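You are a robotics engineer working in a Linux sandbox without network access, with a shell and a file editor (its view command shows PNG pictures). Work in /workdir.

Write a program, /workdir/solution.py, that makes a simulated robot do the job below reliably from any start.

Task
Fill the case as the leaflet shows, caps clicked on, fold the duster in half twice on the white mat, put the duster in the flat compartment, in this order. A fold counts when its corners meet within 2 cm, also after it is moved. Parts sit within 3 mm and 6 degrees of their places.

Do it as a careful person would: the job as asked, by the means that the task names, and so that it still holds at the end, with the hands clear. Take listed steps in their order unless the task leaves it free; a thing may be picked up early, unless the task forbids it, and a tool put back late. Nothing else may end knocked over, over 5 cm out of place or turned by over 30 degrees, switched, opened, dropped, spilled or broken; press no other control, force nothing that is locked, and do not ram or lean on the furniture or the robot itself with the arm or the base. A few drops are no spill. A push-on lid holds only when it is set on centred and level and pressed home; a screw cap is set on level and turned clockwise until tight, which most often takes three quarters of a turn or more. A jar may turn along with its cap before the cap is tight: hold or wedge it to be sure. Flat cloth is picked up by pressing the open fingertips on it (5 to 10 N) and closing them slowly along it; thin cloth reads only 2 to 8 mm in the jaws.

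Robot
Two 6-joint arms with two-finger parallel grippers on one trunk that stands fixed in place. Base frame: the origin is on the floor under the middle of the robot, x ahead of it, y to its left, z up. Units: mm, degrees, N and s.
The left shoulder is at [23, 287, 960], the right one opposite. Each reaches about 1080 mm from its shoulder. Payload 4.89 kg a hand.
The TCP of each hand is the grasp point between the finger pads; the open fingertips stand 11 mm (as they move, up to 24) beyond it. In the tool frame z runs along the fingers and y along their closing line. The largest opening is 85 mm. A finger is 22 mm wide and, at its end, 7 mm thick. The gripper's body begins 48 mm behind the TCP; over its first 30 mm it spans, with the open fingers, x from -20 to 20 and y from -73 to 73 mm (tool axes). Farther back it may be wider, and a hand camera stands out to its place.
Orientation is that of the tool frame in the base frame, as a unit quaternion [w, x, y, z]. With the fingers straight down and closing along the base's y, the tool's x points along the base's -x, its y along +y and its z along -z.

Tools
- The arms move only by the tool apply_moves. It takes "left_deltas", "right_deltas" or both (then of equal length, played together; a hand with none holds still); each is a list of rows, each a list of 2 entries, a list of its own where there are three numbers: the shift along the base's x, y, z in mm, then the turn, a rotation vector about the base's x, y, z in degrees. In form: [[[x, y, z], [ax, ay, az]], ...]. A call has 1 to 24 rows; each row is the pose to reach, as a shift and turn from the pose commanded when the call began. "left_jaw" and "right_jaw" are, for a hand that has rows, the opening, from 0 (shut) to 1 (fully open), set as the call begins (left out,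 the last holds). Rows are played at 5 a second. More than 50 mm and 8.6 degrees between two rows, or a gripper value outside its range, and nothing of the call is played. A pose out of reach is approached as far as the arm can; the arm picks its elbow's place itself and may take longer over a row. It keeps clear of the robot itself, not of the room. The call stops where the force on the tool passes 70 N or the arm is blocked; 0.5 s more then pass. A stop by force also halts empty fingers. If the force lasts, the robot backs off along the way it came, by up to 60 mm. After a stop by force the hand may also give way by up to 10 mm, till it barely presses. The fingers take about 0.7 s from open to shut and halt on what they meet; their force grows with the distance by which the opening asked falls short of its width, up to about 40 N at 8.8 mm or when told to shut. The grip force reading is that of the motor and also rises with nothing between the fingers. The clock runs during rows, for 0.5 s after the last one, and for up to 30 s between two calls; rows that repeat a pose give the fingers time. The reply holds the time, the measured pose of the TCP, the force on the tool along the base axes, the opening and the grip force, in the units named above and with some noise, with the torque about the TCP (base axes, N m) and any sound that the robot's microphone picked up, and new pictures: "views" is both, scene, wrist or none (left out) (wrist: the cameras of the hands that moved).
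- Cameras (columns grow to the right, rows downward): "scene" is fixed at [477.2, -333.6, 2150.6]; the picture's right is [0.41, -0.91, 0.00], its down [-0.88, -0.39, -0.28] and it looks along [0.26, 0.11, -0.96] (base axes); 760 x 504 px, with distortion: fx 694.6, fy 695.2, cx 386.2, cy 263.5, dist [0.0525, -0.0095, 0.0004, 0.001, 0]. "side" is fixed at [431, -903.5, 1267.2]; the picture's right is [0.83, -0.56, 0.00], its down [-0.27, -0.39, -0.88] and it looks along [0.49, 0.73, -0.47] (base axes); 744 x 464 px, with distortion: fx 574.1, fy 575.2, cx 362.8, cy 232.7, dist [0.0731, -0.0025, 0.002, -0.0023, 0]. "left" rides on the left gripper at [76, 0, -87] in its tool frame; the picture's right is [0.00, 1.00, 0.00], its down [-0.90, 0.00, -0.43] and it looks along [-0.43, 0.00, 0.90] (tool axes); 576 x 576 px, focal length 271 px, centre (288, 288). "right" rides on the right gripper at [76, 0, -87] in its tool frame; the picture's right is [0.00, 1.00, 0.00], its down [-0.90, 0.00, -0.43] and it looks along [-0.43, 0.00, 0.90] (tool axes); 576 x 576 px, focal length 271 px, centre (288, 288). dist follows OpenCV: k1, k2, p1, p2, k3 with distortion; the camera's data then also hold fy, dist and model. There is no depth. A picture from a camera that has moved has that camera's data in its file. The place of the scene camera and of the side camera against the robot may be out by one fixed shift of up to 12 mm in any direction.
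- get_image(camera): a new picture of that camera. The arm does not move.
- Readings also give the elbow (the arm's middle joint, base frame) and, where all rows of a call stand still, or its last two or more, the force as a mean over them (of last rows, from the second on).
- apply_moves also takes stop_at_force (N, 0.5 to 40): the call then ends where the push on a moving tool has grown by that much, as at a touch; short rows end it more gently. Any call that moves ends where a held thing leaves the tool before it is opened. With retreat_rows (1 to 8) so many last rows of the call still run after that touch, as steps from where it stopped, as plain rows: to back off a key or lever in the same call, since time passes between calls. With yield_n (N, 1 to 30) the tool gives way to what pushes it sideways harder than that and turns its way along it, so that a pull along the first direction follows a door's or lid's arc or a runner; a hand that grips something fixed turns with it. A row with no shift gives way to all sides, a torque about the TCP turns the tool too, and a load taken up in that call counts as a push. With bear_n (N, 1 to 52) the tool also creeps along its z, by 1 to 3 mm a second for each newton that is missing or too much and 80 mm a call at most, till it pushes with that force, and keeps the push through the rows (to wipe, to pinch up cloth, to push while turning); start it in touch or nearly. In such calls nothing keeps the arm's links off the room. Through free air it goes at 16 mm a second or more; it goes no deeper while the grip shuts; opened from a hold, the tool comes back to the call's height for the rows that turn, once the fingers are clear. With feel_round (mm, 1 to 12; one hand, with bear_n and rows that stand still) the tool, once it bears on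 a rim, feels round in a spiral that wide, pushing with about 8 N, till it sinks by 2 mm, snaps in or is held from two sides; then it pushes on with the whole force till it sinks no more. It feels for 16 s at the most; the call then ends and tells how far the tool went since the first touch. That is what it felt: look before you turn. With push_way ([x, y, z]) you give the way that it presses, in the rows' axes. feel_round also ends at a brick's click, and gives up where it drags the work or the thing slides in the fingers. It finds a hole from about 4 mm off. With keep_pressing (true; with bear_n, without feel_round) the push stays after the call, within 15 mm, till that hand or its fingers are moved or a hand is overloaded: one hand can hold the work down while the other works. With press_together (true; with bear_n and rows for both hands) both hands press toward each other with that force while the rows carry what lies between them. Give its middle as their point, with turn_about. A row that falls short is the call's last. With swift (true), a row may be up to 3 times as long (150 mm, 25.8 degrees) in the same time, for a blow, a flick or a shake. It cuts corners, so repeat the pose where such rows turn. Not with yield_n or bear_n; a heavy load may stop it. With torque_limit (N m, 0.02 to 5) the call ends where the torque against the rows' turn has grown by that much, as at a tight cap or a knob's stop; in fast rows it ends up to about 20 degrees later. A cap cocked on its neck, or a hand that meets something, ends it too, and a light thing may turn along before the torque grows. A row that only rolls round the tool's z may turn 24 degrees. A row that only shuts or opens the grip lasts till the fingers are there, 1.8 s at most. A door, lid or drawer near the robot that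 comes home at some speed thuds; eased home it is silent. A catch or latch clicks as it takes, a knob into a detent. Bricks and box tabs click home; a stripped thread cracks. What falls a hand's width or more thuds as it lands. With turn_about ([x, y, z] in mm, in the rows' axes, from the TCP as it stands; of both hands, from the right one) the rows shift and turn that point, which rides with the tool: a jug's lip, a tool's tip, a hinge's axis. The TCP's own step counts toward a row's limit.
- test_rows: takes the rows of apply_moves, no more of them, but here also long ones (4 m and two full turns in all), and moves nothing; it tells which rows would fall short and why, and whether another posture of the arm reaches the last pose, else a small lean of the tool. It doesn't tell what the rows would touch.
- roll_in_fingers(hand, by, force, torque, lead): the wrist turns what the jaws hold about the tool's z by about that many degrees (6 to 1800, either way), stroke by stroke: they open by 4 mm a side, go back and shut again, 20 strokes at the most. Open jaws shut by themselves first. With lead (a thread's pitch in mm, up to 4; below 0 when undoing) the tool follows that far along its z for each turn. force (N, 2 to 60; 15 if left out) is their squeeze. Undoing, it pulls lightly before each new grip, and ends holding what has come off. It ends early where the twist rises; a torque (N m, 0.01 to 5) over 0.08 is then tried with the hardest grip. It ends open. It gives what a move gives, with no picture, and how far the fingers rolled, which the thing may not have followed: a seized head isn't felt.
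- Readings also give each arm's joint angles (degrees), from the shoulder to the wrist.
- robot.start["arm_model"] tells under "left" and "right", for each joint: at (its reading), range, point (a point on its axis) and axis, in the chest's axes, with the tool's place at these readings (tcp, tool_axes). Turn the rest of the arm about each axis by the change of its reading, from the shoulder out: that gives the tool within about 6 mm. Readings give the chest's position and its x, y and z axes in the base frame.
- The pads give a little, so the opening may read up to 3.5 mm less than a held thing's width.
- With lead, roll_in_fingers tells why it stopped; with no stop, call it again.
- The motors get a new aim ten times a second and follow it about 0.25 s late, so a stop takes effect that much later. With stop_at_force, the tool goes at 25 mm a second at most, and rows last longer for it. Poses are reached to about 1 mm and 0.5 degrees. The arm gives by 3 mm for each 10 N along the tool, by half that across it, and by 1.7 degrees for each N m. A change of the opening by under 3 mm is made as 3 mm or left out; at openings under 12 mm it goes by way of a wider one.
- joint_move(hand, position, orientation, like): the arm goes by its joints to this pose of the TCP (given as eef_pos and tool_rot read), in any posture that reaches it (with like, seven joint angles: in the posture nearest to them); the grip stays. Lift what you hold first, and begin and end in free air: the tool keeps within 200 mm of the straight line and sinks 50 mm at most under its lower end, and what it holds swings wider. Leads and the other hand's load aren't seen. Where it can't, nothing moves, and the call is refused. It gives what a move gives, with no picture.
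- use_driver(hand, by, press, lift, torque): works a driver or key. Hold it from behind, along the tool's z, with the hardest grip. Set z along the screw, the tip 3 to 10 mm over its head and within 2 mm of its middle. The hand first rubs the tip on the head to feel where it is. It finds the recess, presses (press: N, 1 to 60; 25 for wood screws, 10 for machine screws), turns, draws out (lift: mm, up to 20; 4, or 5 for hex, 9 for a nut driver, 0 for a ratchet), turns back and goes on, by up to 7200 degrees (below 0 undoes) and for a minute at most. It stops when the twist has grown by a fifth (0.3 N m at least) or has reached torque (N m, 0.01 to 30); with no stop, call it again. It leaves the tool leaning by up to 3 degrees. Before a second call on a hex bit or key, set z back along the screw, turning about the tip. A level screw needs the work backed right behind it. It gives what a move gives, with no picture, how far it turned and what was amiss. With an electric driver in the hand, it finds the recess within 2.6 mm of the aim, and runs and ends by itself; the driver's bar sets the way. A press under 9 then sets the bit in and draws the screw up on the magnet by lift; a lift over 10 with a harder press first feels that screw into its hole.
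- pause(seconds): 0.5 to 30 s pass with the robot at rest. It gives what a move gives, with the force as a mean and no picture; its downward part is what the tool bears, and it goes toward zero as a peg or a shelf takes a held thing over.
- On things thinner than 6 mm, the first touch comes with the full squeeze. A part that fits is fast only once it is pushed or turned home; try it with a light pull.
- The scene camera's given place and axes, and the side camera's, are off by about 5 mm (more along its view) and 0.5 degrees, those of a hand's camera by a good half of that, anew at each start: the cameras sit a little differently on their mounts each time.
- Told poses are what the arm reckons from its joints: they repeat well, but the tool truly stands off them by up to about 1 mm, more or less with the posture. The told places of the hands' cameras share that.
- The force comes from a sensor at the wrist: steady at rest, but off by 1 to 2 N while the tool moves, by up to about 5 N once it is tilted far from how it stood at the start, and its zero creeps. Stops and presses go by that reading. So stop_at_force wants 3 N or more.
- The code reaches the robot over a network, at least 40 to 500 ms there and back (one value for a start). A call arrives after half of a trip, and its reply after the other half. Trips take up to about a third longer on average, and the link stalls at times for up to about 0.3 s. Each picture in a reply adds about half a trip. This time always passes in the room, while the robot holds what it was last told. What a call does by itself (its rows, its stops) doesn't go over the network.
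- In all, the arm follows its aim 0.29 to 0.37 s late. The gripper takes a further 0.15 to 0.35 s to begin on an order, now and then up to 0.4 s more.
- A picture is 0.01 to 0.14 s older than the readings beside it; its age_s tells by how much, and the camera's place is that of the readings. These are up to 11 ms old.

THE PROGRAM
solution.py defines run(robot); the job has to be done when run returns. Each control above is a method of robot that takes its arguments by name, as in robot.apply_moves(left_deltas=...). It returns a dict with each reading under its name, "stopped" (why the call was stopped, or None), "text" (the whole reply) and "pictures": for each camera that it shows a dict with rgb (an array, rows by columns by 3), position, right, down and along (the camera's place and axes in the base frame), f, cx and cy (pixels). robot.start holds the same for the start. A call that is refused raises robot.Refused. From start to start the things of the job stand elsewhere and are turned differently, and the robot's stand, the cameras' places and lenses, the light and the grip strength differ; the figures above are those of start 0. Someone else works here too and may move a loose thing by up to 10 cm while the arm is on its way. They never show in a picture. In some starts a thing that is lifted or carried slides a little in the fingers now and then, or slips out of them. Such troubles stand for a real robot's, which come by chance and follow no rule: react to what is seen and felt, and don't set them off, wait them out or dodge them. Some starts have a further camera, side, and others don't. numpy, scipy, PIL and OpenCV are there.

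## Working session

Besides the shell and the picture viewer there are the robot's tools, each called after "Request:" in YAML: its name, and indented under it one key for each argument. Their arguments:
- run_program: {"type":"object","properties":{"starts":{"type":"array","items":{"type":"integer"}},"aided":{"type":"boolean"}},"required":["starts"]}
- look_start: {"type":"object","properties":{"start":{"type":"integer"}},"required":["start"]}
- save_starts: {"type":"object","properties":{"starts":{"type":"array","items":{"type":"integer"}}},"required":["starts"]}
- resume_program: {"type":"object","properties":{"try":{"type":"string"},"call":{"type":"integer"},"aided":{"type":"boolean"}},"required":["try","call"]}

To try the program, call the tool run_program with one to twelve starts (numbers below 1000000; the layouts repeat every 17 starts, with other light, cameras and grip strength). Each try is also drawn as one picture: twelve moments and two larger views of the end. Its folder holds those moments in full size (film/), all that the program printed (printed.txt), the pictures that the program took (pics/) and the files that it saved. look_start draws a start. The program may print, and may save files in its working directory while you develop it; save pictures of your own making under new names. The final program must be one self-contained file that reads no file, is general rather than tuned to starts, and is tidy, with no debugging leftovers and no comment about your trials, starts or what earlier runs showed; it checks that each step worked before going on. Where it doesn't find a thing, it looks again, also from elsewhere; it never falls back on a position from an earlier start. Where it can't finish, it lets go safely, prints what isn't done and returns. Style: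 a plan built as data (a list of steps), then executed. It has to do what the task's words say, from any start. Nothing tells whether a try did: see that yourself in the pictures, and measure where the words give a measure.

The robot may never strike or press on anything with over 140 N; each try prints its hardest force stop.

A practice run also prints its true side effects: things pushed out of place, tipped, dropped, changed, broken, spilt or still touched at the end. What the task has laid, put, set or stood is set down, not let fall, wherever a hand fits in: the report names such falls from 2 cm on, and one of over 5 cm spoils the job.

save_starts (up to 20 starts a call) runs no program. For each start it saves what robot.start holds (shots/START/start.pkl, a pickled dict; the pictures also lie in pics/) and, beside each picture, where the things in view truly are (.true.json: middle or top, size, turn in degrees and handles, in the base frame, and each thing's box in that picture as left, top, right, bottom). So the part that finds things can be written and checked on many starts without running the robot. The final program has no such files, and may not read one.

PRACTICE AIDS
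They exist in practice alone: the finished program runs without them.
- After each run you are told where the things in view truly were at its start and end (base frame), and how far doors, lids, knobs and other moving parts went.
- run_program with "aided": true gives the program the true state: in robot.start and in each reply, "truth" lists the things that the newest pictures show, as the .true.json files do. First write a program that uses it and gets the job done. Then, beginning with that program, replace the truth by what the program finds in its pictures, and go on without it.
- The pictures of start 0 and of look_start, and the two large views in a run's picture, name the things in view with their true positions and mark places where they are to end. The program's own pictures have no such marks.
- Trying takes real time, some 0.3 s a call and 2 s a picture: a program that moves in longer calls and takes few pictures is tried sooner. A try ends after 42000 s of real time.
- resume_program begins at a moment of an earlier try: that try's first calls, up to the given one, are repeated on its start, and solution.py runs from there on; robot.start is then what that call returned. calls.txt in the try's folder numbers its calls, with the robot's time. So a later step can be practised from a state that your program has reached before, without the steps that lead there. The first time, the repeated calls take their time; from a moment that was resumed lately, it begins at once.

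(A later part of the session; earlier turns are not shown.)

View /workdir/tmp/m.png

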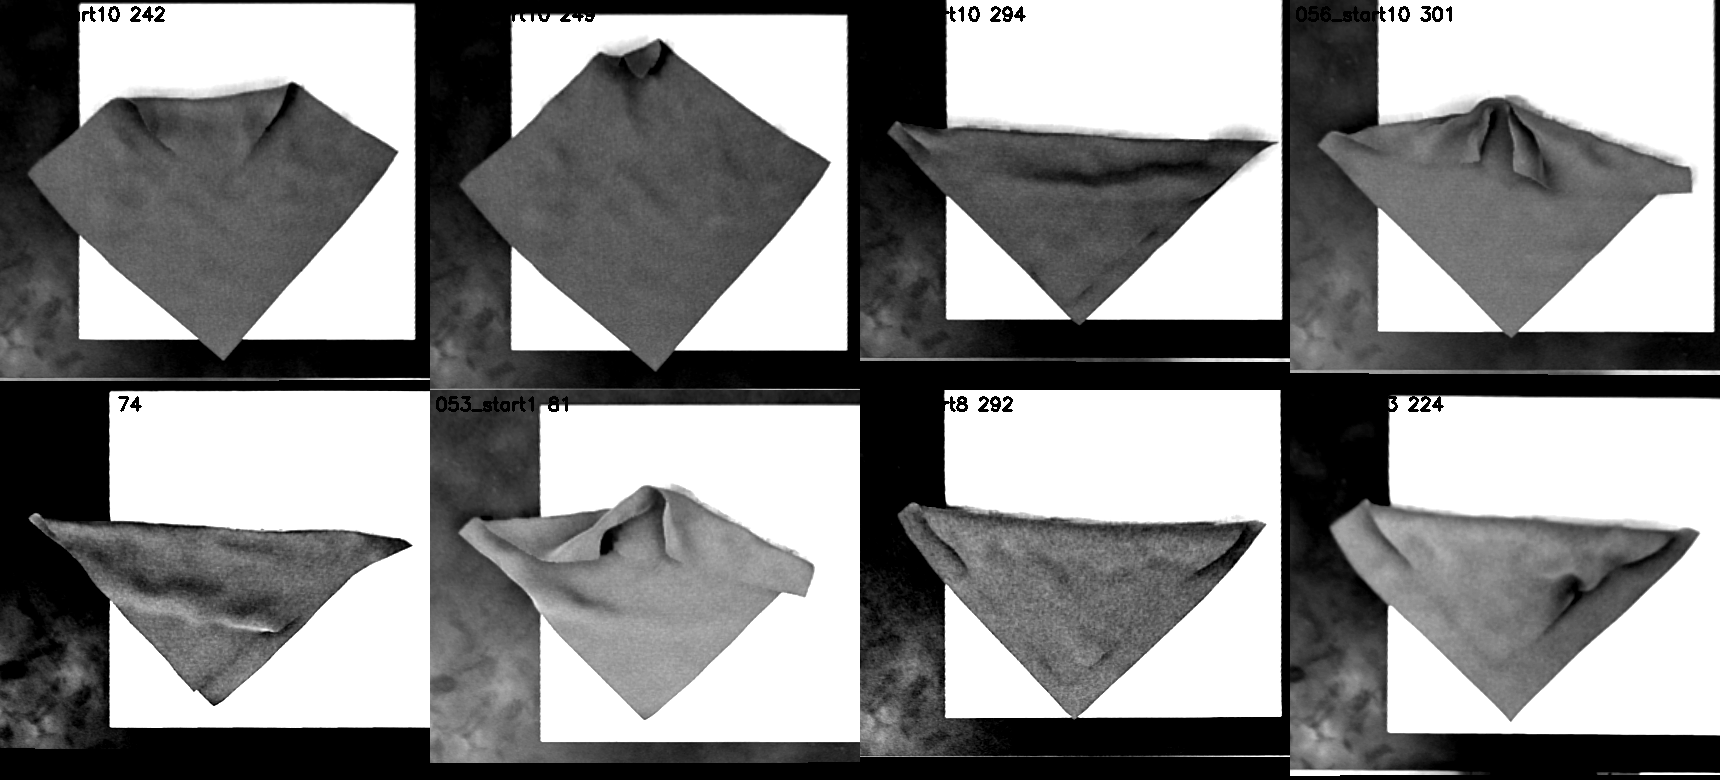

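```bash
cd /workdir && cat build.sh && wc -l src/*.py && cat src/g_duster.py
```

```text
#!/bin/bash
# ./build.sh            -> clean program ; ./build.sh exp/x.py -> with dev hooks (+ experiment overriding run)
cd /workdir
if [ -z "$1" ]; then cat src/*.py > solution.py; else cat src/*.py exp/dev.py "$@" > solution.py; fi
python3 -c "exec(compile(open('solution.py').read(),'solution.py','exec'))" && wc -l solution.py; date
  134 src/a_base.py
  225 src/b_rig.py
   77 src/c_set.py
  170 src/d_vision.py
  336 src/e_bench.py
  137 src/f_outline.py
  502 src/g_duster.py
   58 src/z_plan.py
 1639 total


# ---------------------------------------------------------------- handling the duster

FLOOR = TABLE + 2  # top of the mat
SIDES = {LEFT: 1, RIGHT: -1}
OTHER = {LEFT: RIGHT, RIGHT: LEFT}
PLY = 0.65  # thickness of one layer under a fingertip
LINE = 80.0  # bearing from the right hand to the left when they lay the duster out
LEDGE = CASE[1] / 2 - 5  # inner face of the case's wall that is next to the mat, in the case's axes
READY = (vec(640, -400, 1100), tool(20, 10))  # the right hand, far enough out to turn level without meeting the body
SLANT = 45.0  # of the hand that reaches under the duster's end
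OVERHANG = 14.0  # of that end over the wall


def tilt(way, angle):
    """The turn that swings the fingertips of an upright hand towards a direction."""
    return Rotation.from_rotvec(at(heading(bearing(way) - 90), 0) * angle, degrees=True)


@dataclass
class Grip:
    """How a hand stands on the cloth."""
    spot: np.ndarray  # between the open fingers
    inward: np.ndarray  # along the closing line, towards the bulk of the cloth
    upright: Rotation
    cost: float = 0.0
    rise: float = 0.0  # by how much the inner finger stands above the outer one

    def stance(self, gap, height=0.0, ahead=0.0):
        """The tool pose that has the fingertips at a height above the mat and `ahead` inwards of the spot."""
        rotation = tilt(self.inward, np.degrees(np.arctan(self.rise / (max(gap, 14) + 7)))) * self.upright
        width = rotation.apply(vec(1, 0, 0))
        lowest = width * (-11 * np.clip(width[2] / 0.15, -1, 1))
        tips = at(self.spot + self.inward * ahead, FLOOR + height) - lowest
        return tips - rotation.apply(UP) * fingertips(gap), rotation


class Duster:
    """Spreads, folds and moves the duster. Creases stay in it, so its corners are never pinched."""

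    def __init__(self, rig, bench):
        self.rig, self.bench = rig, bench
        self.mat = None
        self.outline = None  # as last seen with the hands clear
        self.holding = set()
        self.pitches = {}  # at which each hand took the corner that it holds
        self.rounds = 0  # how often the duster has been hung up and laid out

    # ---- looking

    def sight_mat(self, middle, distance, yaw):
        self.rig.travel({LEFT: self.rig.viewpoint(LEFT, at(middle, FLOOR), distance, yaw)}, LEVEL + 30, dwell=1)
        view = self.rig.view(LEFT)
        return view, mat_edges(view, middle)

    def locate_mat(self):
        """Find the mat, and by its edges how the left hand's camera sits."""
        rig = self.rig
        rig.travel({RIGHT: PARKED[RIGHT]}, LEVEL + 30)
        beside = self.bench.case.middle + (0, 300)
        guesses = [find_mat(rig.view("scene"), *WORKSPACE, 6), beside, beside + (0, 150), beside - (120, 0)]
        for guess in (guess for guess in guesses if guess is not None):
            middle = find_mat(self.sight_mat(guess, 480, 0)[0], guess, 380, 3)
            if middle is None:
                continue
            sightings = [self.sight_mat(middle, *pose) for pose in ((400, -65), (330, 65), (390, 0))]
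            if all(len(edges) > 15 for _, edges in sightings):
                mount, pose, misfit = fit_mount(sightings, mat_errors, [*middle, 0])
                if misfit < 2.5:
                    rig.mounts[LEFT], self.mat = mount, pose[:2]
                    return
        raise Trouble("the mat was not found")

    def view(self, target, distance):
        """A picture from above a place, with both hands empty and out of the way."""
        goals = {LEFT: self.rig.viewpoint(LEFT, at(target, FLOOR), distance, 0), RIGHT: PARKED[RIGHT]}
        self.rig.travel(goals, LEVEL, jaw=JAW_MAX, dwell=1)
        return self.rig.view(LEFT)

    def look(self, target, distance, height=1):
        """Take the duster's outline from above a place, for edges that lie `height` above the mat."""
        self.outline = Outline(Plan(self.view(target, distance), target, 340, FLOOR + height))
        return self.outline

    def find(self):
        """Take the duster's outline wherever it lies."""
        for place in (self.mat + (-15, 0), self.bench.case.place(COMPARTMENT), self.mat + (0, 220), self.mat + (150, 0)):
            with contextlib.suppress(Trouble):
                return self.outline if self.look(place, 400).whole else self.look(self.outline.middle, 460)
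        raise Trouble("the duster was not found")

    def follow_case(self, view=None):
        """Measure the case anew, in a picture at hand if that shows its dots."""
        middle = self.bench.case.place(DOTS["yellow"])
        dots = view and find_dots(view, middle, 60)
        for distance in (270, 420):
            if len(dots or ()) < 3:
                view = self.view(middle - (40, 0), distance)
                dots = find_dots(view, middle, 200)
        if not dots:
            raise Trouble("the case is no longer in sight")
        self.bench.case = case_from(view, dots)
        return self.bench.case

    # ---- holding

    def tips(self, hand):
        return self.rig.position(hand) + self.rig.rotation(hand).apply(UP) * TIP

    def yaw(self, hand):
        return bearing(self.rig.rotation(hand).apply(vec(0, 1, 0))) - 90

    def holds(self, hands):
        return all(self.rig.gap(hand) > 0.45 for hand in hands)

    def plan_grip(self, hand, spot, inward, yaw, swings=(0,)):
        """The easiest way to close a hand along `inward` at a spot, turned to the side of `yaw`; or None."""
        arm, options = self.rig.arms[hand], []
        side = 90 * np.sign(wrap(yaw - bearing(inward)))
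        for swing, lean in itertools.product(swings, range(-36, 37, 4)):
            grip = Grip(spot, heading(bearing(inward) + swing), tool(bearing(inward) + swing + side, lean))
            pose = grip.stance(50)
            if arm.slack(*pose) > 12 and abs(arm.twist(*pose)) < 166:
                room = self.bench.clearance(*pose, 56, self.mat + (190, 0))
                grip.cost = abs(swing) + abs(lean) + 10 * max(10 - room, 0)
                options += [grip] * (room > 2)
        return min(options, key=lambda grip: grip.cost, default=None)

    def bear(self, grips, gap, ahead=0.0, force=10, **options):
        """Set the jaws and slide the hands, while they press on the cloth."""
        paths = {}
        for hand, grip in grips.items():
            position, rotation = grip.stance(gap, ahead=ahead)
            shortening = max(fingertips(self.rig.gap(hand)) - fingertips(gap), 0)
            paths[hand] = [(at(position, self.rig.position(hand)[2] - shortening), rotation)]
        self.rig.move(paths, jaw=gap, bear_n=force, push_way=DOWN, **options)

    def load(self, hand, inward):
        """The moment about the fingertips that tips the hand along a direction, and the force that it bears."""
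        force = self.rig.force(hand)
        moment = 1000 * np.array(self.rig.reading[hand + "_torque"]) - np.cross(
            self.tips(hand) - self.rig.position(hand), force)
        return vec(moment @ at(heading(bearing(inward) + 90), 0), force[2])

    def set_down(self, grips, opening):
        """Press the open fingertips on the cloth, and tip each hand until both its fingers bear alike."""
        if self.rig.travel({hand: grip.stance(opening, 40) for hand, grip in grips.items()}, LEVEL - 30, jaw=opening):
            return False
        self.rig.move({hand: [grip.stance(opening, grip.rise + 5)] for hand, grip in grips.items()}, step=22, dwell=2)
        idle = {hand: self.load(hand, grip.inward) for hand, grip in grips.items()}
        for _ in range(5):
            self.bear(grips, opening, dwell=2)
            loads = {hand: self.load(hand, grip.inward) - idle[hand] for hand, grip in grips.items()}
            outer = {hand: np.clip(moment / max(force, 1) / (opening / 2 + 3.5), -1, 1)
                     for hand, (moment, force) in loads.items()}
            for hand, grip in grips.items():
                grip.rise -= 0.6 * outer[hand]
            if max(map(abs, outer.values())) < 0.6:
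                break
        self.holding.update(grips)
        return True

    def pinch(self, grips, opening, inwards=0.0):
        """Pinch up a pleat of the top layer with each hand; returns whether all hold one.

        With `inwards` at 1 only the outer finger travels, at 0 both do.
        """
        if not self.set_down(grips, opening):
            return False
        for share, force, dwell in ((0.75, 10, 1), (0.5, 10, 1), (0.27, 10, 1), (0.11, 8, 2), (0, 6, 3)):
            self.bear(grips, share * opening, inwards * (1 - share) * opening / 2, force, dwell=dwell)
        return self.holds(grips)

    def carry(self, paths, held=None, **options):
        """Move the fingertips along paths of (point, rotation); returns whether the cloth stayed in."""
        poses = {hand: [] for hand in paths}
        for hand, path in paths.items():
            for point, rotation in path:
                rotation = self.rig.arms[hand].eased(point - rotation.apply(UP) * TIP, rotation, 30)
                poses[hand].append((point - rotation.apply(UP) * TIP, rotation))
        self.rig.move(poses, **options)
        return self.holds(held or paths)

    def let_go(self, hands=HANDS, opening=24):
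        hands = [hand for hand in hands if hand in self.holding]
        if hands:
            self.rig.stay(hands, jaw=opening, dwell=2)
            self.rig.shift(hands, UP * 60, step=30)
            self.holding.difference_update(hands)

    def put_down(self):
        """Let go, after lowering onto the mat whatever still hangs from a hand."""
        for hand in sorted(self.holding, key=lambda hand: (self.holds([hand]), -self.tips(hand)[2])):
            if self.holding == {hand} and self.holds([hand]) and self.tips(hand)[2] > FLOOR + 60:
                rotation, other = tool(self.rig.arms[hand].radial(self.mat)), OTHER[hand]
                self.rig.travel({other: PARKED[other]}, LEVEL + 100)
                self.carry({hand: [(at(self.mat + (-70, -60), FLOOR + 380), rotation),
                                   (at(self.mat + (0, 40), FLOOR + 30), rotation)]})
            self.let_go([hand], 50)

    # ---- spreading

    def hanger(self):
        """Where both hands can hold the duster up, as nearly above the mat as they reach."""
        place, base = np.clip(self.mat - (70, 0), (640, 130), (760, 165)), self.rig.arms[RIGHT].base[:2]
        while norm(place - base) > 875:
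            place = place + heading(-125) * 5
        return at(place, FLOOR + min(780 + 885 - norm(place - base), 820))

    def ahead(self):
        return np.mean([arm.radial(self.hanger()) for arm in self.rig.arms.values()])

    def aloft(self, hand, yaw, pitch):
        """A hand that points at the hanger, by `yaw` from its own side and by `pitch` from below."""
        return tool(self.ahead() - SIDES[hand] * yaw, 90 + pitch)

    def wheeled(self, hand, phase):
        """How a hand stands once it has gone up its side of the wheel by `phase`.

        A corner is never turned quite downwards: the duster then droops like a tent, and does not twist.
        """
        if hand not in self.pitches:
            return self.aloft(hand, 22, np.interp(phase, (0, 180), (36, -10)))
        roll = Rotation.from_rotvec(at(heading(self.ahead()), 0) * SIDES[hand] * min(phase, 130), degrees=True)
        return roll * self.aloft(hand, np.interp(phase, (0, 90), (15, 0)), self.pitches[hand])

    def pluck(self, outline):
        """Take the heap by its top with the left hand, and hang it up."""
        rig, arm = self.rig, self.rig.arms[LEFT]
        places = outline.middle + np.mgrid[-120:121:6, -120:121:6].reshape(2, -1).T
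        across = heading(bearing(fit_line(outline.points)[1]) + 90)
        grips = (self.plan_grip(LEFT, spot, across, arm.radial(spot), (0, 30, -30, 90))
                 for spot in sorted(places, key=outline.depth)[:-200:-5])
        grip = next(filter(None, grips), None)
        if grip is None:
            raise Trouble("the duster lies where no hand fits in")
        self.holding.add(LEFT)
        self.pitches.clear()
        for height in (25, 16, 7) * (outline.cover < 0.4):
            rig.travel({LEFT: grip.stance(0, 80)}, LEVEL - 30, jaw=56)
            rig.go(LEFT, *grip.stance(0, height), step=20, dwell=1)
            rig.stay([LEFT], jaw=0, dwell=2)
            if rig.gap(LEFT) > 1.1:
                break
        else:
            self.pinch({LEFT: grip}, 56)
        if not (self.holds([LEFT]) and self.carry({LEFT: [(at(grip.spot, FLOOR + 330), grip.upright)]})):
            return False
        return self.carry({LEFT: [(self.hanger() - UP * 60, self.wheeled(LEFT, 180))], RIGHT: [READY]}, held=[LEFT])

    def inspect(self, hand):
        """Look from three sides at what hangs from the other hand, once it has come to rest."""
        rig, top, views = self.rig, self.tips(OTHER[hand]), []
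        for sight in (64, 27, -10):
            rotation = self.aloft(hand, 18 + sight / 3, 0)
            eye = top - at(heading(self.ahead() - SIDES[hand] * sight) * 260, min(310, top[2] - FLOOR - 450))
            rig.go(hand, eye - rotation.apply(CAMERA), rotation, jaw=JAW_MAX, dwell=1)
            if not views:
                rig.call("pause", seconds=5)
            views.append(rig.view(hand))
        return Dangle(views, top)

    def catch(self, hand, dangle, tented):
        """Take the hanging duster's lowest corner by its faces, from below; a tent's corner is not turned over."""
        rig, arm = self.rig, self.rig.arms[hand]
        nominal = bearing(dangle.offset) - 90 * SIDES[hand]
        wanted = SIDES[hand] * (self.ahead() - nominal - wrap(dangle.bearing - nominal, 180))
        period = 360 if tented else 180

        def cost(angles):
            rotation = self.aloft(hand, *angles)
            poses = [(dangle.hold - at(rotation.apply(UP) * back, 15), rotation) for back in (12, 150)]
            strain = sum(max(20 - arm.slack(*pose), 0) + max(arm.skew(*pose) - 55, 0) + max(arm.bend(*pose) - 268, 0)
                         for pose in poses)
            return abs(wrap(angles[0] - wanted, period)) - 1.5 * angles[1] + 5 * strain

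        yaw, self.pitches[hand] = min(itertools.product(range(-20, 71, 5), range(16, 37, 4)), key=cost)
        rotation = self.aloft(hand, yaw, self.pitches[hand])
        along = rotation.apply(UP)
        position = dangle.hold - along * 12
        rig.move({hand: [(position - at(unit(along[:2]) * back, below), rotation)
                         for back, below in ((125, 20), (65, 25))]}, jaw=70)
        rig.go(hand, position, rotation, step=24, dwell=1)
        for opening, dwell in ((25, 1), (0, 3)):
            rig.stay([hand], jaw=opening, dwell=dwell)
        self.holding.add(hand)
        return self.holds([hand])

    def wheel(self, lower, last, span):
        """Turn the hands round each other, with the duster between them; at 90 degrees they are level."""
        paths = {hand: [] for hand in HANDS}
        for hand, angle in itertools.product(HANDS, range(30, last + 1, 15)):
            phase = angle if hand == lower else 180 - angle
            down, aside = heading(phase) * span / 2
            paths[hand].append((self.hanger() + at(heading(self.ahead() + 90 * SIDES[hand]) * aside, -down - span / 2),
                                self.wheeled(hand, phase)))
        return self.carry(paths)

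    def hang_by_diagonal(self):
        """Pass the duster from hand to hand by its lowest end, until it droops evenly from two opposite corners."""
        hand = RIGHT
        for left in range(7, 0, -1):
            dangle = self.inspect(hand)
            if dangle.hold is None or not self.holds([OTHER[hand]]):
                break
            tented = OTHER[hand] in self.pitches and dangle.offset[:2] @ heading(self.ahead() + 90 * SIDES[hand]) > 20
            if self.catch(hand, dangle, tented):
                span = norm(self.tips(LEFT) - self.tips(RIGHT))
                if span > 1.11 * SIDE and (tented and self.rig.gap(hand) < 3.5 or left <= 2):
                    return self.wheel(hand, 90, span)
                if not self.wheel(hand, 165, span - 14):
                    break
                hand = OTHER[hand]
            self.rig.stay([hand], jaw=60, dwell=2)
            self.rig.shift([hand], at(self.rig.rotation(hand).apply(UP) * -130, -10))
            self.holding.discard(hand)
        return False

    def lay_triangle(self):
        """Lay the duster down from its diagonal, with both free corners towards the robot."""
        span, room = norm(self.tips(LEFT) - self.tips(RIGHT)), ramp(self.mat[0], 480, 760)

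        def follow(stations, **options):
            return self.carry({hand: [(at(self.mat + (ahead, 32 + side * span / 2), FLOOR + height),
                                       turn("y", -pitch * room) * tool(-90 * side, lean))
                                      for ahead, height, pitch, lean in stations]
                               for hand, side in SIDES.items()}, **options)

        back = max(-200, 280 - self.mat[0])
        return (follow([(back, 330, 45, 24), (back, 205, 30, 24)], dwell=3)
                and follow([(back + 20, 175, 25, 24), (-20, 26, 0, 10), (0, 18, 0, 10)], step=30))

    def stroke(self, start, end, force=5):
        """Draw the top layer along with the left hand's shut fingertips."""
        rig, arm = self.rig, self.rig.arms[LEFT]
        for lean in sorted(range(-36, 37, 4), key=abs):
            grips = [Grip(spot, heading(arm.radial(start) + 90), tool(arm.radial(start), lean)) for spot in (start, end)]
            if all(arm.slack(*grip.stance(0)) > 12 for grip in grips):
                break
        rig.travel({LEFT: grips[0].stance(0, 30)}, LEVEL - 30, jaw=0)
        rig.go(LEFT, *grips[0].stance(0, 4), step=20, dwell=1)
        self.bear({LEFT: grips[0]}, 0, force=force, dwell=3)
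        self.bear({LEFT: grips[1]}, 0, force=force, step=16, dwell=1)
        rig.shift([LEFT], UP * 70, step=25)

    def unroll(self):
        """Push the flap that lies on top outwards, so that its fold rolls away, until it falls open."""
        self.let_go(opening=30)
        least = 0.42
        for margin in (12, 18, 24, None):
            outline = self.look(self.mat + (-5, 30), 430)
            corner, fold = outline.ear()
            depth, way = norm(corner - fold), unit(corner - fold)
            if not margin or depth < EAR or outline.cover < least or not outline.whole:
                break
            inside, short = (depth - 85, 40) if depth > 150 else (depth - 15 - margin, 28)
            self.stroke(fold - way * inside, fold + way * (inside - 2 * short))
            least = outline.cover + 0.02

    def lies_flat(self):
        return self.outline.flat(11 + self.rounds) and norm(self.outline.middle - self.mat - (10, 30)) < 70

    def spread(self):
        """Work the duster flat on the mat."""
        self.put_down()
        self.find()
        if self.lies_flat():
            return
        self.rounds += 1
        if not (self.pluck(self.outline) and self.hang_by_diagonal() and self.lay_triangle()):
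            raise Trouble("it slipped from the fingers")
        self.unroll()
        if not self.lies_flat():
            raise Trouble("it does not lie flat")

    # ---- folding

    def lay_halves(self, end, line, span, raised):
        """Lay the halves that hang from both hands down towards the robot, the right hand staying `raised`."""
        def follow(stations, **options):
            return self.carry({hand: [(at(end + heading(line - 90) * ahead + heading(line) * (side * span / 2 - right),
                                          FLOOR + height + raised * (side < 0)), tool(line + 90 + 90 * side))
                                      for ahead, right, height in stations] for hand, side in SIDES.items()}, **options)

        lift = {hand: [(at(self.tips(hand), FLOOR + 165), tool(self.yaw(hand)))] for hand in HANDS}
        return (self.carry(lift, step=30) and follow([(150, 10, 165)], step=30)
                and follow([(157, 10, 134)], step=20, dwell=3)
                and follow([(120, 10, 108), (24, 10, 12), (0, 0, 6)], step=22))

    def halve(self):
        """Lift the duster by its middle line, so that the halves hang together, and lay them on the mat.

        They are then shifted until one end stands out over the case's wall, where a finger gets under it.
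        """
        case = self.follow_case()
        a, b, c, d = min((np.roll(self.outline.corners(), k, 0) for k in range(4)),
                         key=lambda q: abs(wrap(bearing(q[2] + q[3] - q[0] - q[1]) - LINE)))
        spine, inward = (c + d - a - b) / 2, unit(b + c - a - d)
        span = norm(spine) - 40
        grips = {hand: self.plan_grip(hand, (a + b + c + d) / 4 + unit(spine) * side * span / 2, inward,
                                      bearing(-side * spine)) for hand, side in SIDES.items()}
        end = case.place((-135, LEDGE - OVERHANG + norm(spine) / 2))
        if not (all(grips.values()) and self.pinch(grips, 44)
                and self.lay_halves(vec(max(end[0], self.mat[0] - 140), self.mat[1] - 25), 90, span - 2, 0)
                and self.lay_halves(end, case.yaw + 90, span - 3, WALL - FLOOR)):
            raise Trouble("the duster slipped from the fingers")
        self.let_go()
        self.check_halves()

    def check_halves(self):
        if self.look(self.bench.case.place((-85, LEDGE + 70)), 300, 4).misfit(SIDE - 2, SIDE / 2 - 3) > 13:
            raise Trouble("the halves do not lie on each other")

    def take_end(self):
        """Slip a finger under the end that stands out over the case's wall, and shut the other on it.

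        Returns the hand's lean.
        """
        rig, view = self.rig, self.outline.plan.view
        a, b = self.outline.corners()[:2]
        case, rim = self.follow_case(view), view.on_plane(view.project(at(b + (a - b) * 0.45, FLOOR + 4)), WALL)
        (along, across), slant, low = case.local(rim), tilt(heading(case.yaw + 90), SLANT), BED + 6.5
        if not (5 < LEDGE - across < 45 and abs(along - COMPARTMENT[0]) < 50):
            raise Trouble("the duster's end does not lie on the wall")

        def pose(before, z, gap=44):
            rotation = slant * tool(case.yaw, lean)
            edge = at(case.place((along, LEDGE - before)), z) + slant.apply(UP) * 11 * np.sin(np.radians(lean))
            return edge + rotation.apply(vec(0, gap / 2, -fingertips(gap))), rotation

        outside = LEDGE - across + 10
        for lean in range(0, 40, 2):
            if rig.arms[LEFT].slack(*pose(outside, low + 30)) > 12:
                break
        rig.travel({LEFT: pose(outside, low + 30)}, LEVEL - 30, jaw=44)
        rig.move({LEFT: [pose(outside, low + 8), pose(outside, low)]}, step=12, dwell=1)
        rig.move({LEFT: [pose(5, low), pose(5, low), pose(3, WALL + 1)]}, step=7)
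        for gap in (30, 16, 5, 0):
            rig.go(LEFT, *pose(3, WALL + 1, gap), jaw=gap, dwell=1 if gap else 3)
        self.holding.add(LEFT)
        return lean

    def quarter(self):
        """Take the end that lies on the wall by its faces, and fold it over onto the other end."""
        rig, lean = self.rig, self.take_end()
        if rig.gap(LEFT) < 1.3:
            self.let_go(opening=30)
            self.check_halves()
            lean = self.take_end()
        c, d = self.outline.corners()[2:]
        first = self.bench.case.yaw + 90
        swing = wrap(bearing(c - d) + 90 - first)
        way = heading(first + swing)
        start, end = self.tips(LEFT)[:2], c + (d - c) * 0.45 - way * 7
        arc = ((0.08, 58, 30), (0.25, 84, 8), (0.48, 96, -12), (0.72, 80, -32), (0.91, 44, -45), (1, 11, -45))
        path = [(at(start + (end - start) * f, FLOOR + z),
                 tilt(heading(first + swing * f), angle) * tool(first + swing * f - 90, lean * max(1 - 1.4 * f, 0)))
                for f, z, angle in arc]
        if not (self.holds([LEFT]) and self.carry({LEFT: path}, step=28, dwell=1)):
            raise Trouble("the duster's end slipped from the fingers")
        rig.shift([LEFT], rig.rotation(LEFT).apply(vec(0, -10, 0)), jaw=20, dwell=2)
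        rig.shift([LEFT], at(way * 36, 8), step=12)
        self.let_go()
        self.check_quarters((c + d) / 2 - way * 60, 4)

    def check_quarters(self, place, height):
        if self.look(place, 240, height).misfit(SIDE / 2, SIDE / 2) > 13:
            raise Trouble("the quarters do not lie on each other")

    def take_fold(self, depth):
        """Pin the folded duster `depth` inside its second fold, and sweep that fold up with the other finger."""
        a, b = self.outline.corners()[:2]
        inward, opening = heading(bearing(b - a) + 90), 44
        grip = self.plan_grip(LEFT, (a + b) / 2 + inward * (depth - opening / 2), inward, bearing(inward) - 90)
        if not grip:
            raise Trouble("the duster lies where no hand fits in")
        grip.rise = 4 * PLY
        if not self.set_down({LEFT: grip}, opening):
            return False
        grip.rise -= 0.3
        for gap in (36, 28, 20, 12, 5, 0):
            self.bear({LEFT: grip}, gap, (opening - gap) / 2, dwell=1 if gap else 3)
        self.carry({LEFT: [(at(self.tips(LEFT)[:2] - inward * 6, FLOOR + 12), grip.upright)]}, step=6, dwell=3)
        return self.rig.gap(LEFT) > 2.2

    def stow(self):
        """Draw the folded duster by its second fold into the compartment."""
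        case = self.follow_case()
        for depth in (23, 27, 31):
            if self.take_fold(depth):
                break
            self.let_go(opening=14)
            self.check_quarters(self.outline.middle, 4)
        else:
            raise Trouble("the folded duster could not be taken up")
        self.carry({LEFT: [(at(case.place(COMPARTMENT + (-7, aside)), z), tool(case.yaw))
                           for aside, z in ((150, FLOOR + 45), (0, FLOOR + 45), (-50, BED + 10))]}, step=20)
        self.let_go(opening=14)
        self.check_quarters(case.place(COMPARTMENT), 7)
        if (np.abs(self.follow_case(self.outline.plan.view).local(self.outline.points) - COMPARTMENT) > HOLLOW / 2 + 2).any():
            raise Trouble("the duster does not lie inside the compartment")
```

```bash
cd /workdir && cat src/a_base.py src/b_rig.py src/z_plan.py
```

```text
"""Fill the eyepiece case, click the caps on, fold the duster twice and put it away."""
import contextlib
import itertools
from dataclasses import dataclass

import cv2
import numpy as np
from scipy.optimize import least_squares
from scipy.spatial.transform import Rotation

LEFT, RIGHT = "left", "right"
HANDS = (LEFT, RIGHT)
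UP = np.array([0.0, 0.0, 1.0])
JAW_MAX = 85.0
CAMERA = np.array([76.0, 0.0, -87.0])  # hand camera in the tool frame
TIP = 24.0  # how far the shut fingertips stand beyond the TCP


class Trouble(Exception):
    """A step cannot be finished."""


# ---------------------------------------------------------------- geometry

def vec(*values):
    return np.array(values, float)


def at(xy, z):
    return vec(xy[0], xy[1], z)


def norm(v):
    return float(np.linalg.norm(v))


def unit(v):
    return np.asarray(v, float) / max(norm(v), 1e-9)


def heading(angle):
    return vec(np.cos(np.radians(angle)), np.sin(np.radians(angle)))


def bearing(v):
    return float(np.degrees(np.arctan2(v[1], v[0])))


def wrap(angle, period=360.0):
    return (angle + period / 2) % period - period / 2


def ramp(x, zero, one):
    return np.clip((x - zero) / (one - zero), 0, 1)


def cross2(a, b):
    return a[..., 0] * b[..., 1] - a[..., 1] * b[..., 0]


def turn(axis, angle):
    return Rotation.from_euler(axis, angle, degrees=True)


def tool(yaw=0.0, lean=0.0):
    """Fingers down, closing across the bearing `yaw`, their tips leaning towards it by `lean`."""
    return turn("z", yaw) * turn("y", -lean) * Rotation.from_quat([0, 1, 0, 0])


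# ---------------------------------------------------------------- arm

class Arm:
    """Reach of one arm, from the robot's own arm model."""

    def __init__(self, model, chest):
        points = np.array(model["point"], float)
        axes = np.array(model["axis"], float)
        tcp = np.array(model["tcp"], float)
        along = np.array(model["tool_axes"], float)[2]
        flat = lambda v: v - axes[1] * (v @ axes[1])
        self.base = points[0] + chest
        self.upper = norm(flat(points[3] - points[1]))
        self.fore = norm(flat(points[4] - points[3]))
        self.hand = float((tcp - points[5]) @ along)
        wrist = tcp - self.hand * along
        self.knuckle = norm(wrist - points[5])
        self.offset = float((wrist - points[0]) @ axes[1])

    def plane(self, position, rotation):
        """Bearing of the arm's plane, and the way from the shoulder to the forearm's end."""
        along = rotation.apply(UP)
        wrist = position - self.hand * along - self.base
        radius = max(norm(wrist[:2]), abs(self.offset) + 1)
        azimuth = bearing(wrist) - np.degrees(np.arcsin(self.offset / radius))
        normal = at(heading(azimuth + 90), 0)
        end = wrist - self.offset * normal - self.knuckle * unit(np.cross(along, normal))
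        return azimuth, end

    def slack(self, position, rotation):
        """Millimetres that the arm has to spare at this pose, before it is stretched out or meets its shoulder."""
        wrist = position - self.hand * rotation.apply(UP) - self.base
        return min(self.upper + self.fore - norm(self.plane(position, rotation)[1]),
                   norm(wrist[:2]) - 280 + 0.8 * max(wrist[2] - 72, 0))

    def radial(self, position):
        return bearing(np.asarray(position)[:2] - self.base[:2])

    def eased(self, position, rotation, slack=18.0):
        """The rotation, leaned outwards or inwards no more than it takes to reach the position."""
        axis = at(heading(self.radial(position) - 90), 0)
        outwards = 1 if norm(position[:2] - self.base[:2]) > 500 else -1
        for lean in outwards * np.arange(0, 62, 2):
            leaned = Rotation.from_rotvec(axis * lean, degrees=True) * rotation
            if self.slack(position, leaned) >= slack:
                break
        return leaned

    def bend(self, position, rotation):
        """Angle of the first wrist joint, which ends at 273 degrees."""
        azimuth, end = self.plane(position, rotation)
        out, along, reach = at(heading(azimuth), 0), rotation.apply(UP), norm(end)
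        fore = np.arccos(np.clip((self.fore ** 2 + reach ** 2 - self.upper ** 2) / (2 * self.fore * reach), -1, 1))
        return float(np.degrees(np.arctan2(end @ out, end[2]) + fore + np.arctan2(along @ out, -along[2])))

    def skew(self, position, rotation):
        """Angle between the hand and the arm's plane; at 90 degrees the wrist locks."""
        normal = at(heading(self.plane(position, rotation)[0] + 90), 0)
        return float(np.degrees(np.arcsin(abs(rotation.apply(UP) @ normal))))

    def twist(self, position, rotation):
        """Turn of the last wrist joint, 0 with the camera towards the shoulder."""
        normal = at(heading(self.plane(position, rotation)[0] + 90), 0)
        local = rotation.inv().apply(normal)
        return float(np.degrees(np.arctan2(-local[0], local[1])))


# ---------------------------------------------------------------- cameras

class View:
    """One picture with the camera's place and lens."""

    def __init__(self, picture, mount=None, jaws_open=False):
        self.rgb = np.ascontiguousarray(picture["rgb"])
        self.free = np.ones(self.rgb.shape[:2], np.uint8)  # where the picture shows the room
        if mount is not None:
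            self.free[318:] = 0
            self.free[318:440, 212:364] = jaws_open
        self.told_position = np.array(picture["position"], float)
        told = np.column_stack([picture[k] for k in ("right", "down", "along")])
        self.told_axes = Rotation.from_matrix(told).as_matrix()
        self.focal = vec(picture["f"], picture.get("fy", picture["f"]))
        self.centre = vec(picture["cx"], picture["cy"]) - 0.5
        self.dist = np.array(picture.get("dist", np.zeros(5)), float)
        self.correct(np.zeros(6) if mount is None else mount)

    def correct(self, mount):
        """Apply a shift (mm) and a turn (degrees) of the camera, both in its own axes."""
        self.position = self.told_position + self.told_axes @ mount[:3]
        self.axes = self.told_axes @ Rotation.from_rotvec(mount[3:], degrees=True).as_matrix()

    def project(self, points):
        local = (np.asarray(points, float) - self.position) @ self.axes
        depth = np.maximum(local[..., 2], 1.0)
        x, y = np.clip(local[..., 0] / depth, -2, 2), np.clip(local[..., 1] / depth, -2, 2)
        k1, k2, p1, p2, k3 = self.dist
        r2 = x * x + y * y
        gain = 1 + r2 * (k1 + r2 * (k2 + r2 * k3))
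        bent = np.stack([x * gain + 2 * p1 * x * y + p2 * (r2 + 2 * x * x),
                         y * gain + 2 * p2 * x * y + p1 * (r2 + 2 * y * y)], -1)
        return bent * self.focal + self.centre

    def on_plane(self, pixels, z):
        """Where the rays through the pixels meet the height z."""
        pixels = np.asarray(pixels, float)
        scaled = ((pixels - self.centre) / self.focal).reshape(-1, 1, 2)
        ideal = cv2.undistortPoints(scaled, np.eye(3), self.dist).reshape(pixels.shape)
        rays = np.concatenate([ideal, np.ones_like(ideal[..., :1])], -1) @ self.axes.T
        return self.position + rays * ((z - self.position[2]) / rays[..., 2])[..., None]

    def sees(self, pixels):
        """Whether pixels lie in the picture and are not known to be hidden."""
        inside = ((pixels >= 2) & (pixels < vec(*self.free.shape[::-1]) - 3)).all(-1)
        return inside & (self.sample(pixels, self.free) > 0)

    def hide(self, points):
        """Take what lies behind a solid, given by points round it, for unseen."""
        cv2.fillConvexPoly(self.free, cv2.convexHull(self.project(points).round().astype(np.int32)), 0)

    def sample(self, pixels, image=None):
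        image = self.rgb if image is None else image
        grid = np.asarray(pixels, np.float32)
        flat = grid.reshape(-1, grid.shape[-2] if grid.ndim > 1 else 1, 2)
        values = cv2.remap(image, flat, None, cv2.INTER_LINEAR, borderMode=cv2.BORDER_REPLICATE)
        return values.reshape(grid.shape[:-1] + image.shape[2:])


class Plan:
    """A picture redrawn as a ground plan at one height; columns run along x, rows along y."""

    def __init__(self, view, middle, half, z, scale=1.0):
        self.view, self.scale = view, scale
        self.origin = np.asarray(middle[:2], float) - half
        xs, ys = (np.arange(0, 2 * h, scale) for h in np.broadcast_to(half, 2))
        x, y = np.meshgrid(xs + self.origin[0], ys + self.origin[1])
        self.pixels = view.project(np.stack([x, y, np.full_like(x, z)], -1))
        self.seen = view.sees(self.pixels)

    def of(self, image):
        """An image that is aligned with the picture, redrawn; zero where the picture shows nothing."""
        values = self.view.sample(self.pixels, image.astype(np.float32))
        values[~self.seen] = 0
        return values

    @property
    def rgb(self):
        return self.of(self.view.rgb)

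    def ring_mean(self, image, inner, outer):
        """For each cell, the mean of the redrawn image over a ring (mm) round it."""
        reach = np.arange(-np.ceil(outer / self.scale), np.ceil(outer / self.scale) + 1) * self.scale
        radius = np.hypot(*np.meshgrid(reach, reach))
        soft = self.scale / 2
        kernel = ramp(radius, outer + soft, outer - soft) * (ramp(radius, inner - soft, inner + soft) if inner else 1)
        return cv2.filter2D(self.of(image), -1, kernel / kernel.sum(), borderType=cv2.BORDER_CONSTANT)

    def peaks(self, score, least, apart, count):
        """(score, place) of the best cells, at least `apart` mm from each other."""
        score, found = score.astype(np.float32), []
        while len(found) < count:
            _, best, _, cell = cv2.minMaxLoc(score)
            if best < least:
                break
            found.append((best, self.place(cell)))
            cv2.circle(score, cell, int(apart / self.scale), 0, -1)
        return found

    def place(self, cells):
        return self.origin + np.asarray(cells, float) * self.scale

    def places(self):
        return self.place(np.stack(np.indices(self.seen.shape)[::-1], -1))

    def cell(self, places):
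        return (np.asarray(places, float)[..., :2] - self.origin) / self.scale


# ---------------------------------------------------------------- motion

class Rig:
    """The robot's controls, with absolute poses and the latest readings."""

    def __init__(self, robot):
        self.robot = robot
        self.reading = robot.start
        chest = np.array(robot.start["chest position"], float)
        self.arms = {hand: Arm(robot.start["arm_model"][hand], chest) for hand in HANDS}
        self.mounts = {hand: np.zeros(6) for hand in HANDS}
        self.snaps = 0

    def position(self, hand):
        return np.array(self.reading[hand + "_eef_pos"], float)

    def rotation(self, hand):
        w, x, y, z = self.reading[hand + "_tool_rot"]
        return Rotation.from_quat([x, y, z, w])

    def force(self, hand):
        return np.array(self.reading[hand + "_contact_force"], float)

    def gap(self, hand):
        return float(self.reading[hand + "_finger_gap"])

    def call(self, control, **arguments):
        reply = getattr(self.robot, control)(**arguments)
        if LEFT + "_eef_pos" in reply:
            self.reading = reply
        self.snaps += any(sound in str(reply.get("heard")) for sound in ("snap", "click"))
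        return reply

    def view(self, camera):
        reply = self.call("get_image", camera=camera)
        return View(reply["pictures"][camera], self.mounts.get(camera), camera in HANDS and self.gap(camera) > 80)

    def turning(self, hand, start, end):
        """Rotation along a leg as a function of its fraction, never through the wrist's stop."""
        first, last = (self.arms[hand].twist(*pose) for pose in (start, end))
        roll = first - last if abs(first - last) > 130 else 0.0
        rest = (end[1] * turn("z", -roll) * start[1].inv()).as_rotvec()
        angle = abs(roll) + np.degrees(norm(rest))
        return angle, lambda f: Rotation.from_rotvec(rest * f) * start[1] * turn("z", roll * f)

    def move(self, paths, jaw=None, step=46.0, spin=8.0, dwell=0, **options):
        """Take each hand through its list of (position, rotation); None keeps either as it is.

        Returns why the robot stopped early, or None.
        """
        rows = {hand: [] for hand in paths}
        now = {hand: (self.position(hand), self.rotation(hand)) for hand in paths}
        for leg in zip(*paths.values()):
            ends = {hand: (now[hand][0] if p is None else np.asarray(p, float),
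                           now[hand][1] if r is None else r) for hand, (p, r) in zip(paths, leg)}
            turns = {hand: self.turning(hand, now[hand], ends[hand]) for hand in paths}
            count = max(max(norm(ends[h][0] - now[h][0]) / step, turns[h][0] / spin) for h in paths)
            count = max(1, int(np.ceil(count - 1e-6)))
            for hand in paths:
                shift = ends[hand][0] - now[hand][0]
                rows[hand] += [(now[hand][0] + shift * i / count, turns[hand][1](i / count))
                               for i in range(1, count + 1)]
            now = ends
        for poses in rows.values():
            poses += poses[-1:] * dwell
        total = len(next(iter(rows.values())))
        size = int(np.ceil(total / np.ceil(total / 24)))
        origins = {hand: (self.position(hand), self.rotation(hand)) for hand in paths}
        for first in range(0, total, size):
            arguments = dict(options)
            for hand, poses in rows.items():
                p0, r0 = poses[first - 1] if first else origins[hand]
                arguments[hand + "_deltas"] = [
                    [(p - p0).tolist(), (r * r0.inv()).as_rotvec(degrees=True).tolist()]
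                    for p, r in poses[first:first + size]]
                opening = jaw.get(hand) if isinstance(jaw, dict) else jaw
                if opening is not None:
                    arguments[hand + "_jaw"] = float(np.clip(opening / JAW_MAX, 0, 1))
            stopped = self.call("apply_moves", **arguments)["stopped"]
            if stopped:
                return stopped
        return None

    def go(self, hand, position=None, rotation=None, **options):
        return self.move({hand: [(position, rotation)]}, **options)

    def shift(self, hands, by, **options):
        return self.move({hand: [(self.position(hand) + by, None)] for hand in hands}, **options)

    def stay(self, hands, **options):
        return self.move({hand: [(None, None)] for hand in hands}, **options)

    def travel(self, goals, level, **options):
        """Go to each hand's (position, rotation), sideways only at or above the height `level`."""
        paths = {}
        for hand, (position, rotation) in goals.items():
            arm, here, held = self.arms[hand], self.position(hand), self.rotation(hand)
            rise, above = at(here, max(here[2], level)), at(position, max(position[2], level))
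            paths[hand] = [(rise, arm.eased(rise, held, 8)), (above, arm.eased(above, rotation, 8)),
                           (position, rotation)]
        stands = {hand: [self.position(hand)] + [p for p, _ in path] for hand, path in paths.items()}
        legs = [i for i in range(3) if i == 1 or any(norm(s[i + 1] - s[i]) > 1 for s in stands.values())]
        return self.move({hand: [path[i] for i in legs] for hand, path in paths.items()}, **options)

    def viewpoint(self, hand, target, distance, yaw, lean=0.0):
        """Tool pose that has the target in the middle of the free part of the hand's picture."""
        ray = turn("y", -6).apply(UP)
        for extra in range(0, 45, 3):
            rotation = tool(yaw, lean + extra)
            position = target - rotation.apply(CAMERA + ray * distance)
            if self.arms[hand].slack(position, rotation) > 15:
                break
        return position, rotation


# ---------------------------------------------------------------- the job

@dataclass
class Step:
    """One step of the job. Its action checks its own work, and raises Trouble where that is amiss."""
    label: str
    worker: str
    action: str
    arguments: tuple = ()
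    back_to: str = ""  # the step from which to go on after such trouble


SPREAD = "spread the duster"
PLAN = [
    Step("find the case", "bench", "locate_case"),
    Step("find the parts", "bench", "survey"),
    Step("put the tube in", "bench", "seat", ("tube",)),
    Step("put the bottle in", "bench", "seat", ("bottle",)),
    Step("put the blower in", "bench", "seat", ("blower",)),
    Step("put the blue eyepiece in", "bench", "seat", ("blue eyepiece",)),
    Step("put the yellow eyepiece in", "bench", "seat", ("yellow eyepiece",)),
    Step("put the red eyepiece in", "bench", "seat", ("red eyepiece",)),
    Step("cap the bottle", "bench", "cap", ("teal cap", "bottle")),
    Step("cap the tube", "bench", "cap", ("green cap", "tube")),
    Step("cap the blue eyepiece", "bench", "cap", ("white cap", "blue eyepiece")),
    Step("cap the yellow eyepiece", "bench", "cap", ("white cap", "yellow eyepiece")),
    Step("cap the red eyepiece", "bench", "cap", ("white cap", "red eyepiece")),
    Step("find the mat", "duster", "locate_mat"),
    Step(SPREAD, "duster", "spread", back_to=SPREAD),
    Step("fold the duster in half", "duster", "halve", back_to=SPREAD),
    Step("fold it in half again", "duster", "quarter", back_to=SPREAD),
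    Step("put it in the compartment", "duster", "stow", back_to=SPREAD),
]
RETRIES = 9


def run(robot):
    rig = Rig(robot)
    bench = Bench(rig)
    duster = Duster(rig, bench)
    workers, labels = {"bench": bench, "duster": duster}, [step.label for step in PLAN]
    index, retries = 0, RETRIES
    while index < len(PLAN):
        step = PLAN[index]
        try:
            getattr(workers[step.worker], step.action)(*step.arguments)
            index += 1
        except (Trouble, robot.Refused) as trouble:
            print(f"Could not {step.label}: {trouble}.")
            if not (step.back_to and retries):
                break
            index, retries = labels.index(step.back_to), retries - 1
    for finish in (bench.put_back, duster.put_down, lambda: rig.travel(PARKED, LEVEL + 100)):
        with contextlib.suppress(robot.Refused):
            finish()
    print("Not done: " + "; ".join(labels[index:]) if labels[index:] else "Done.")
```

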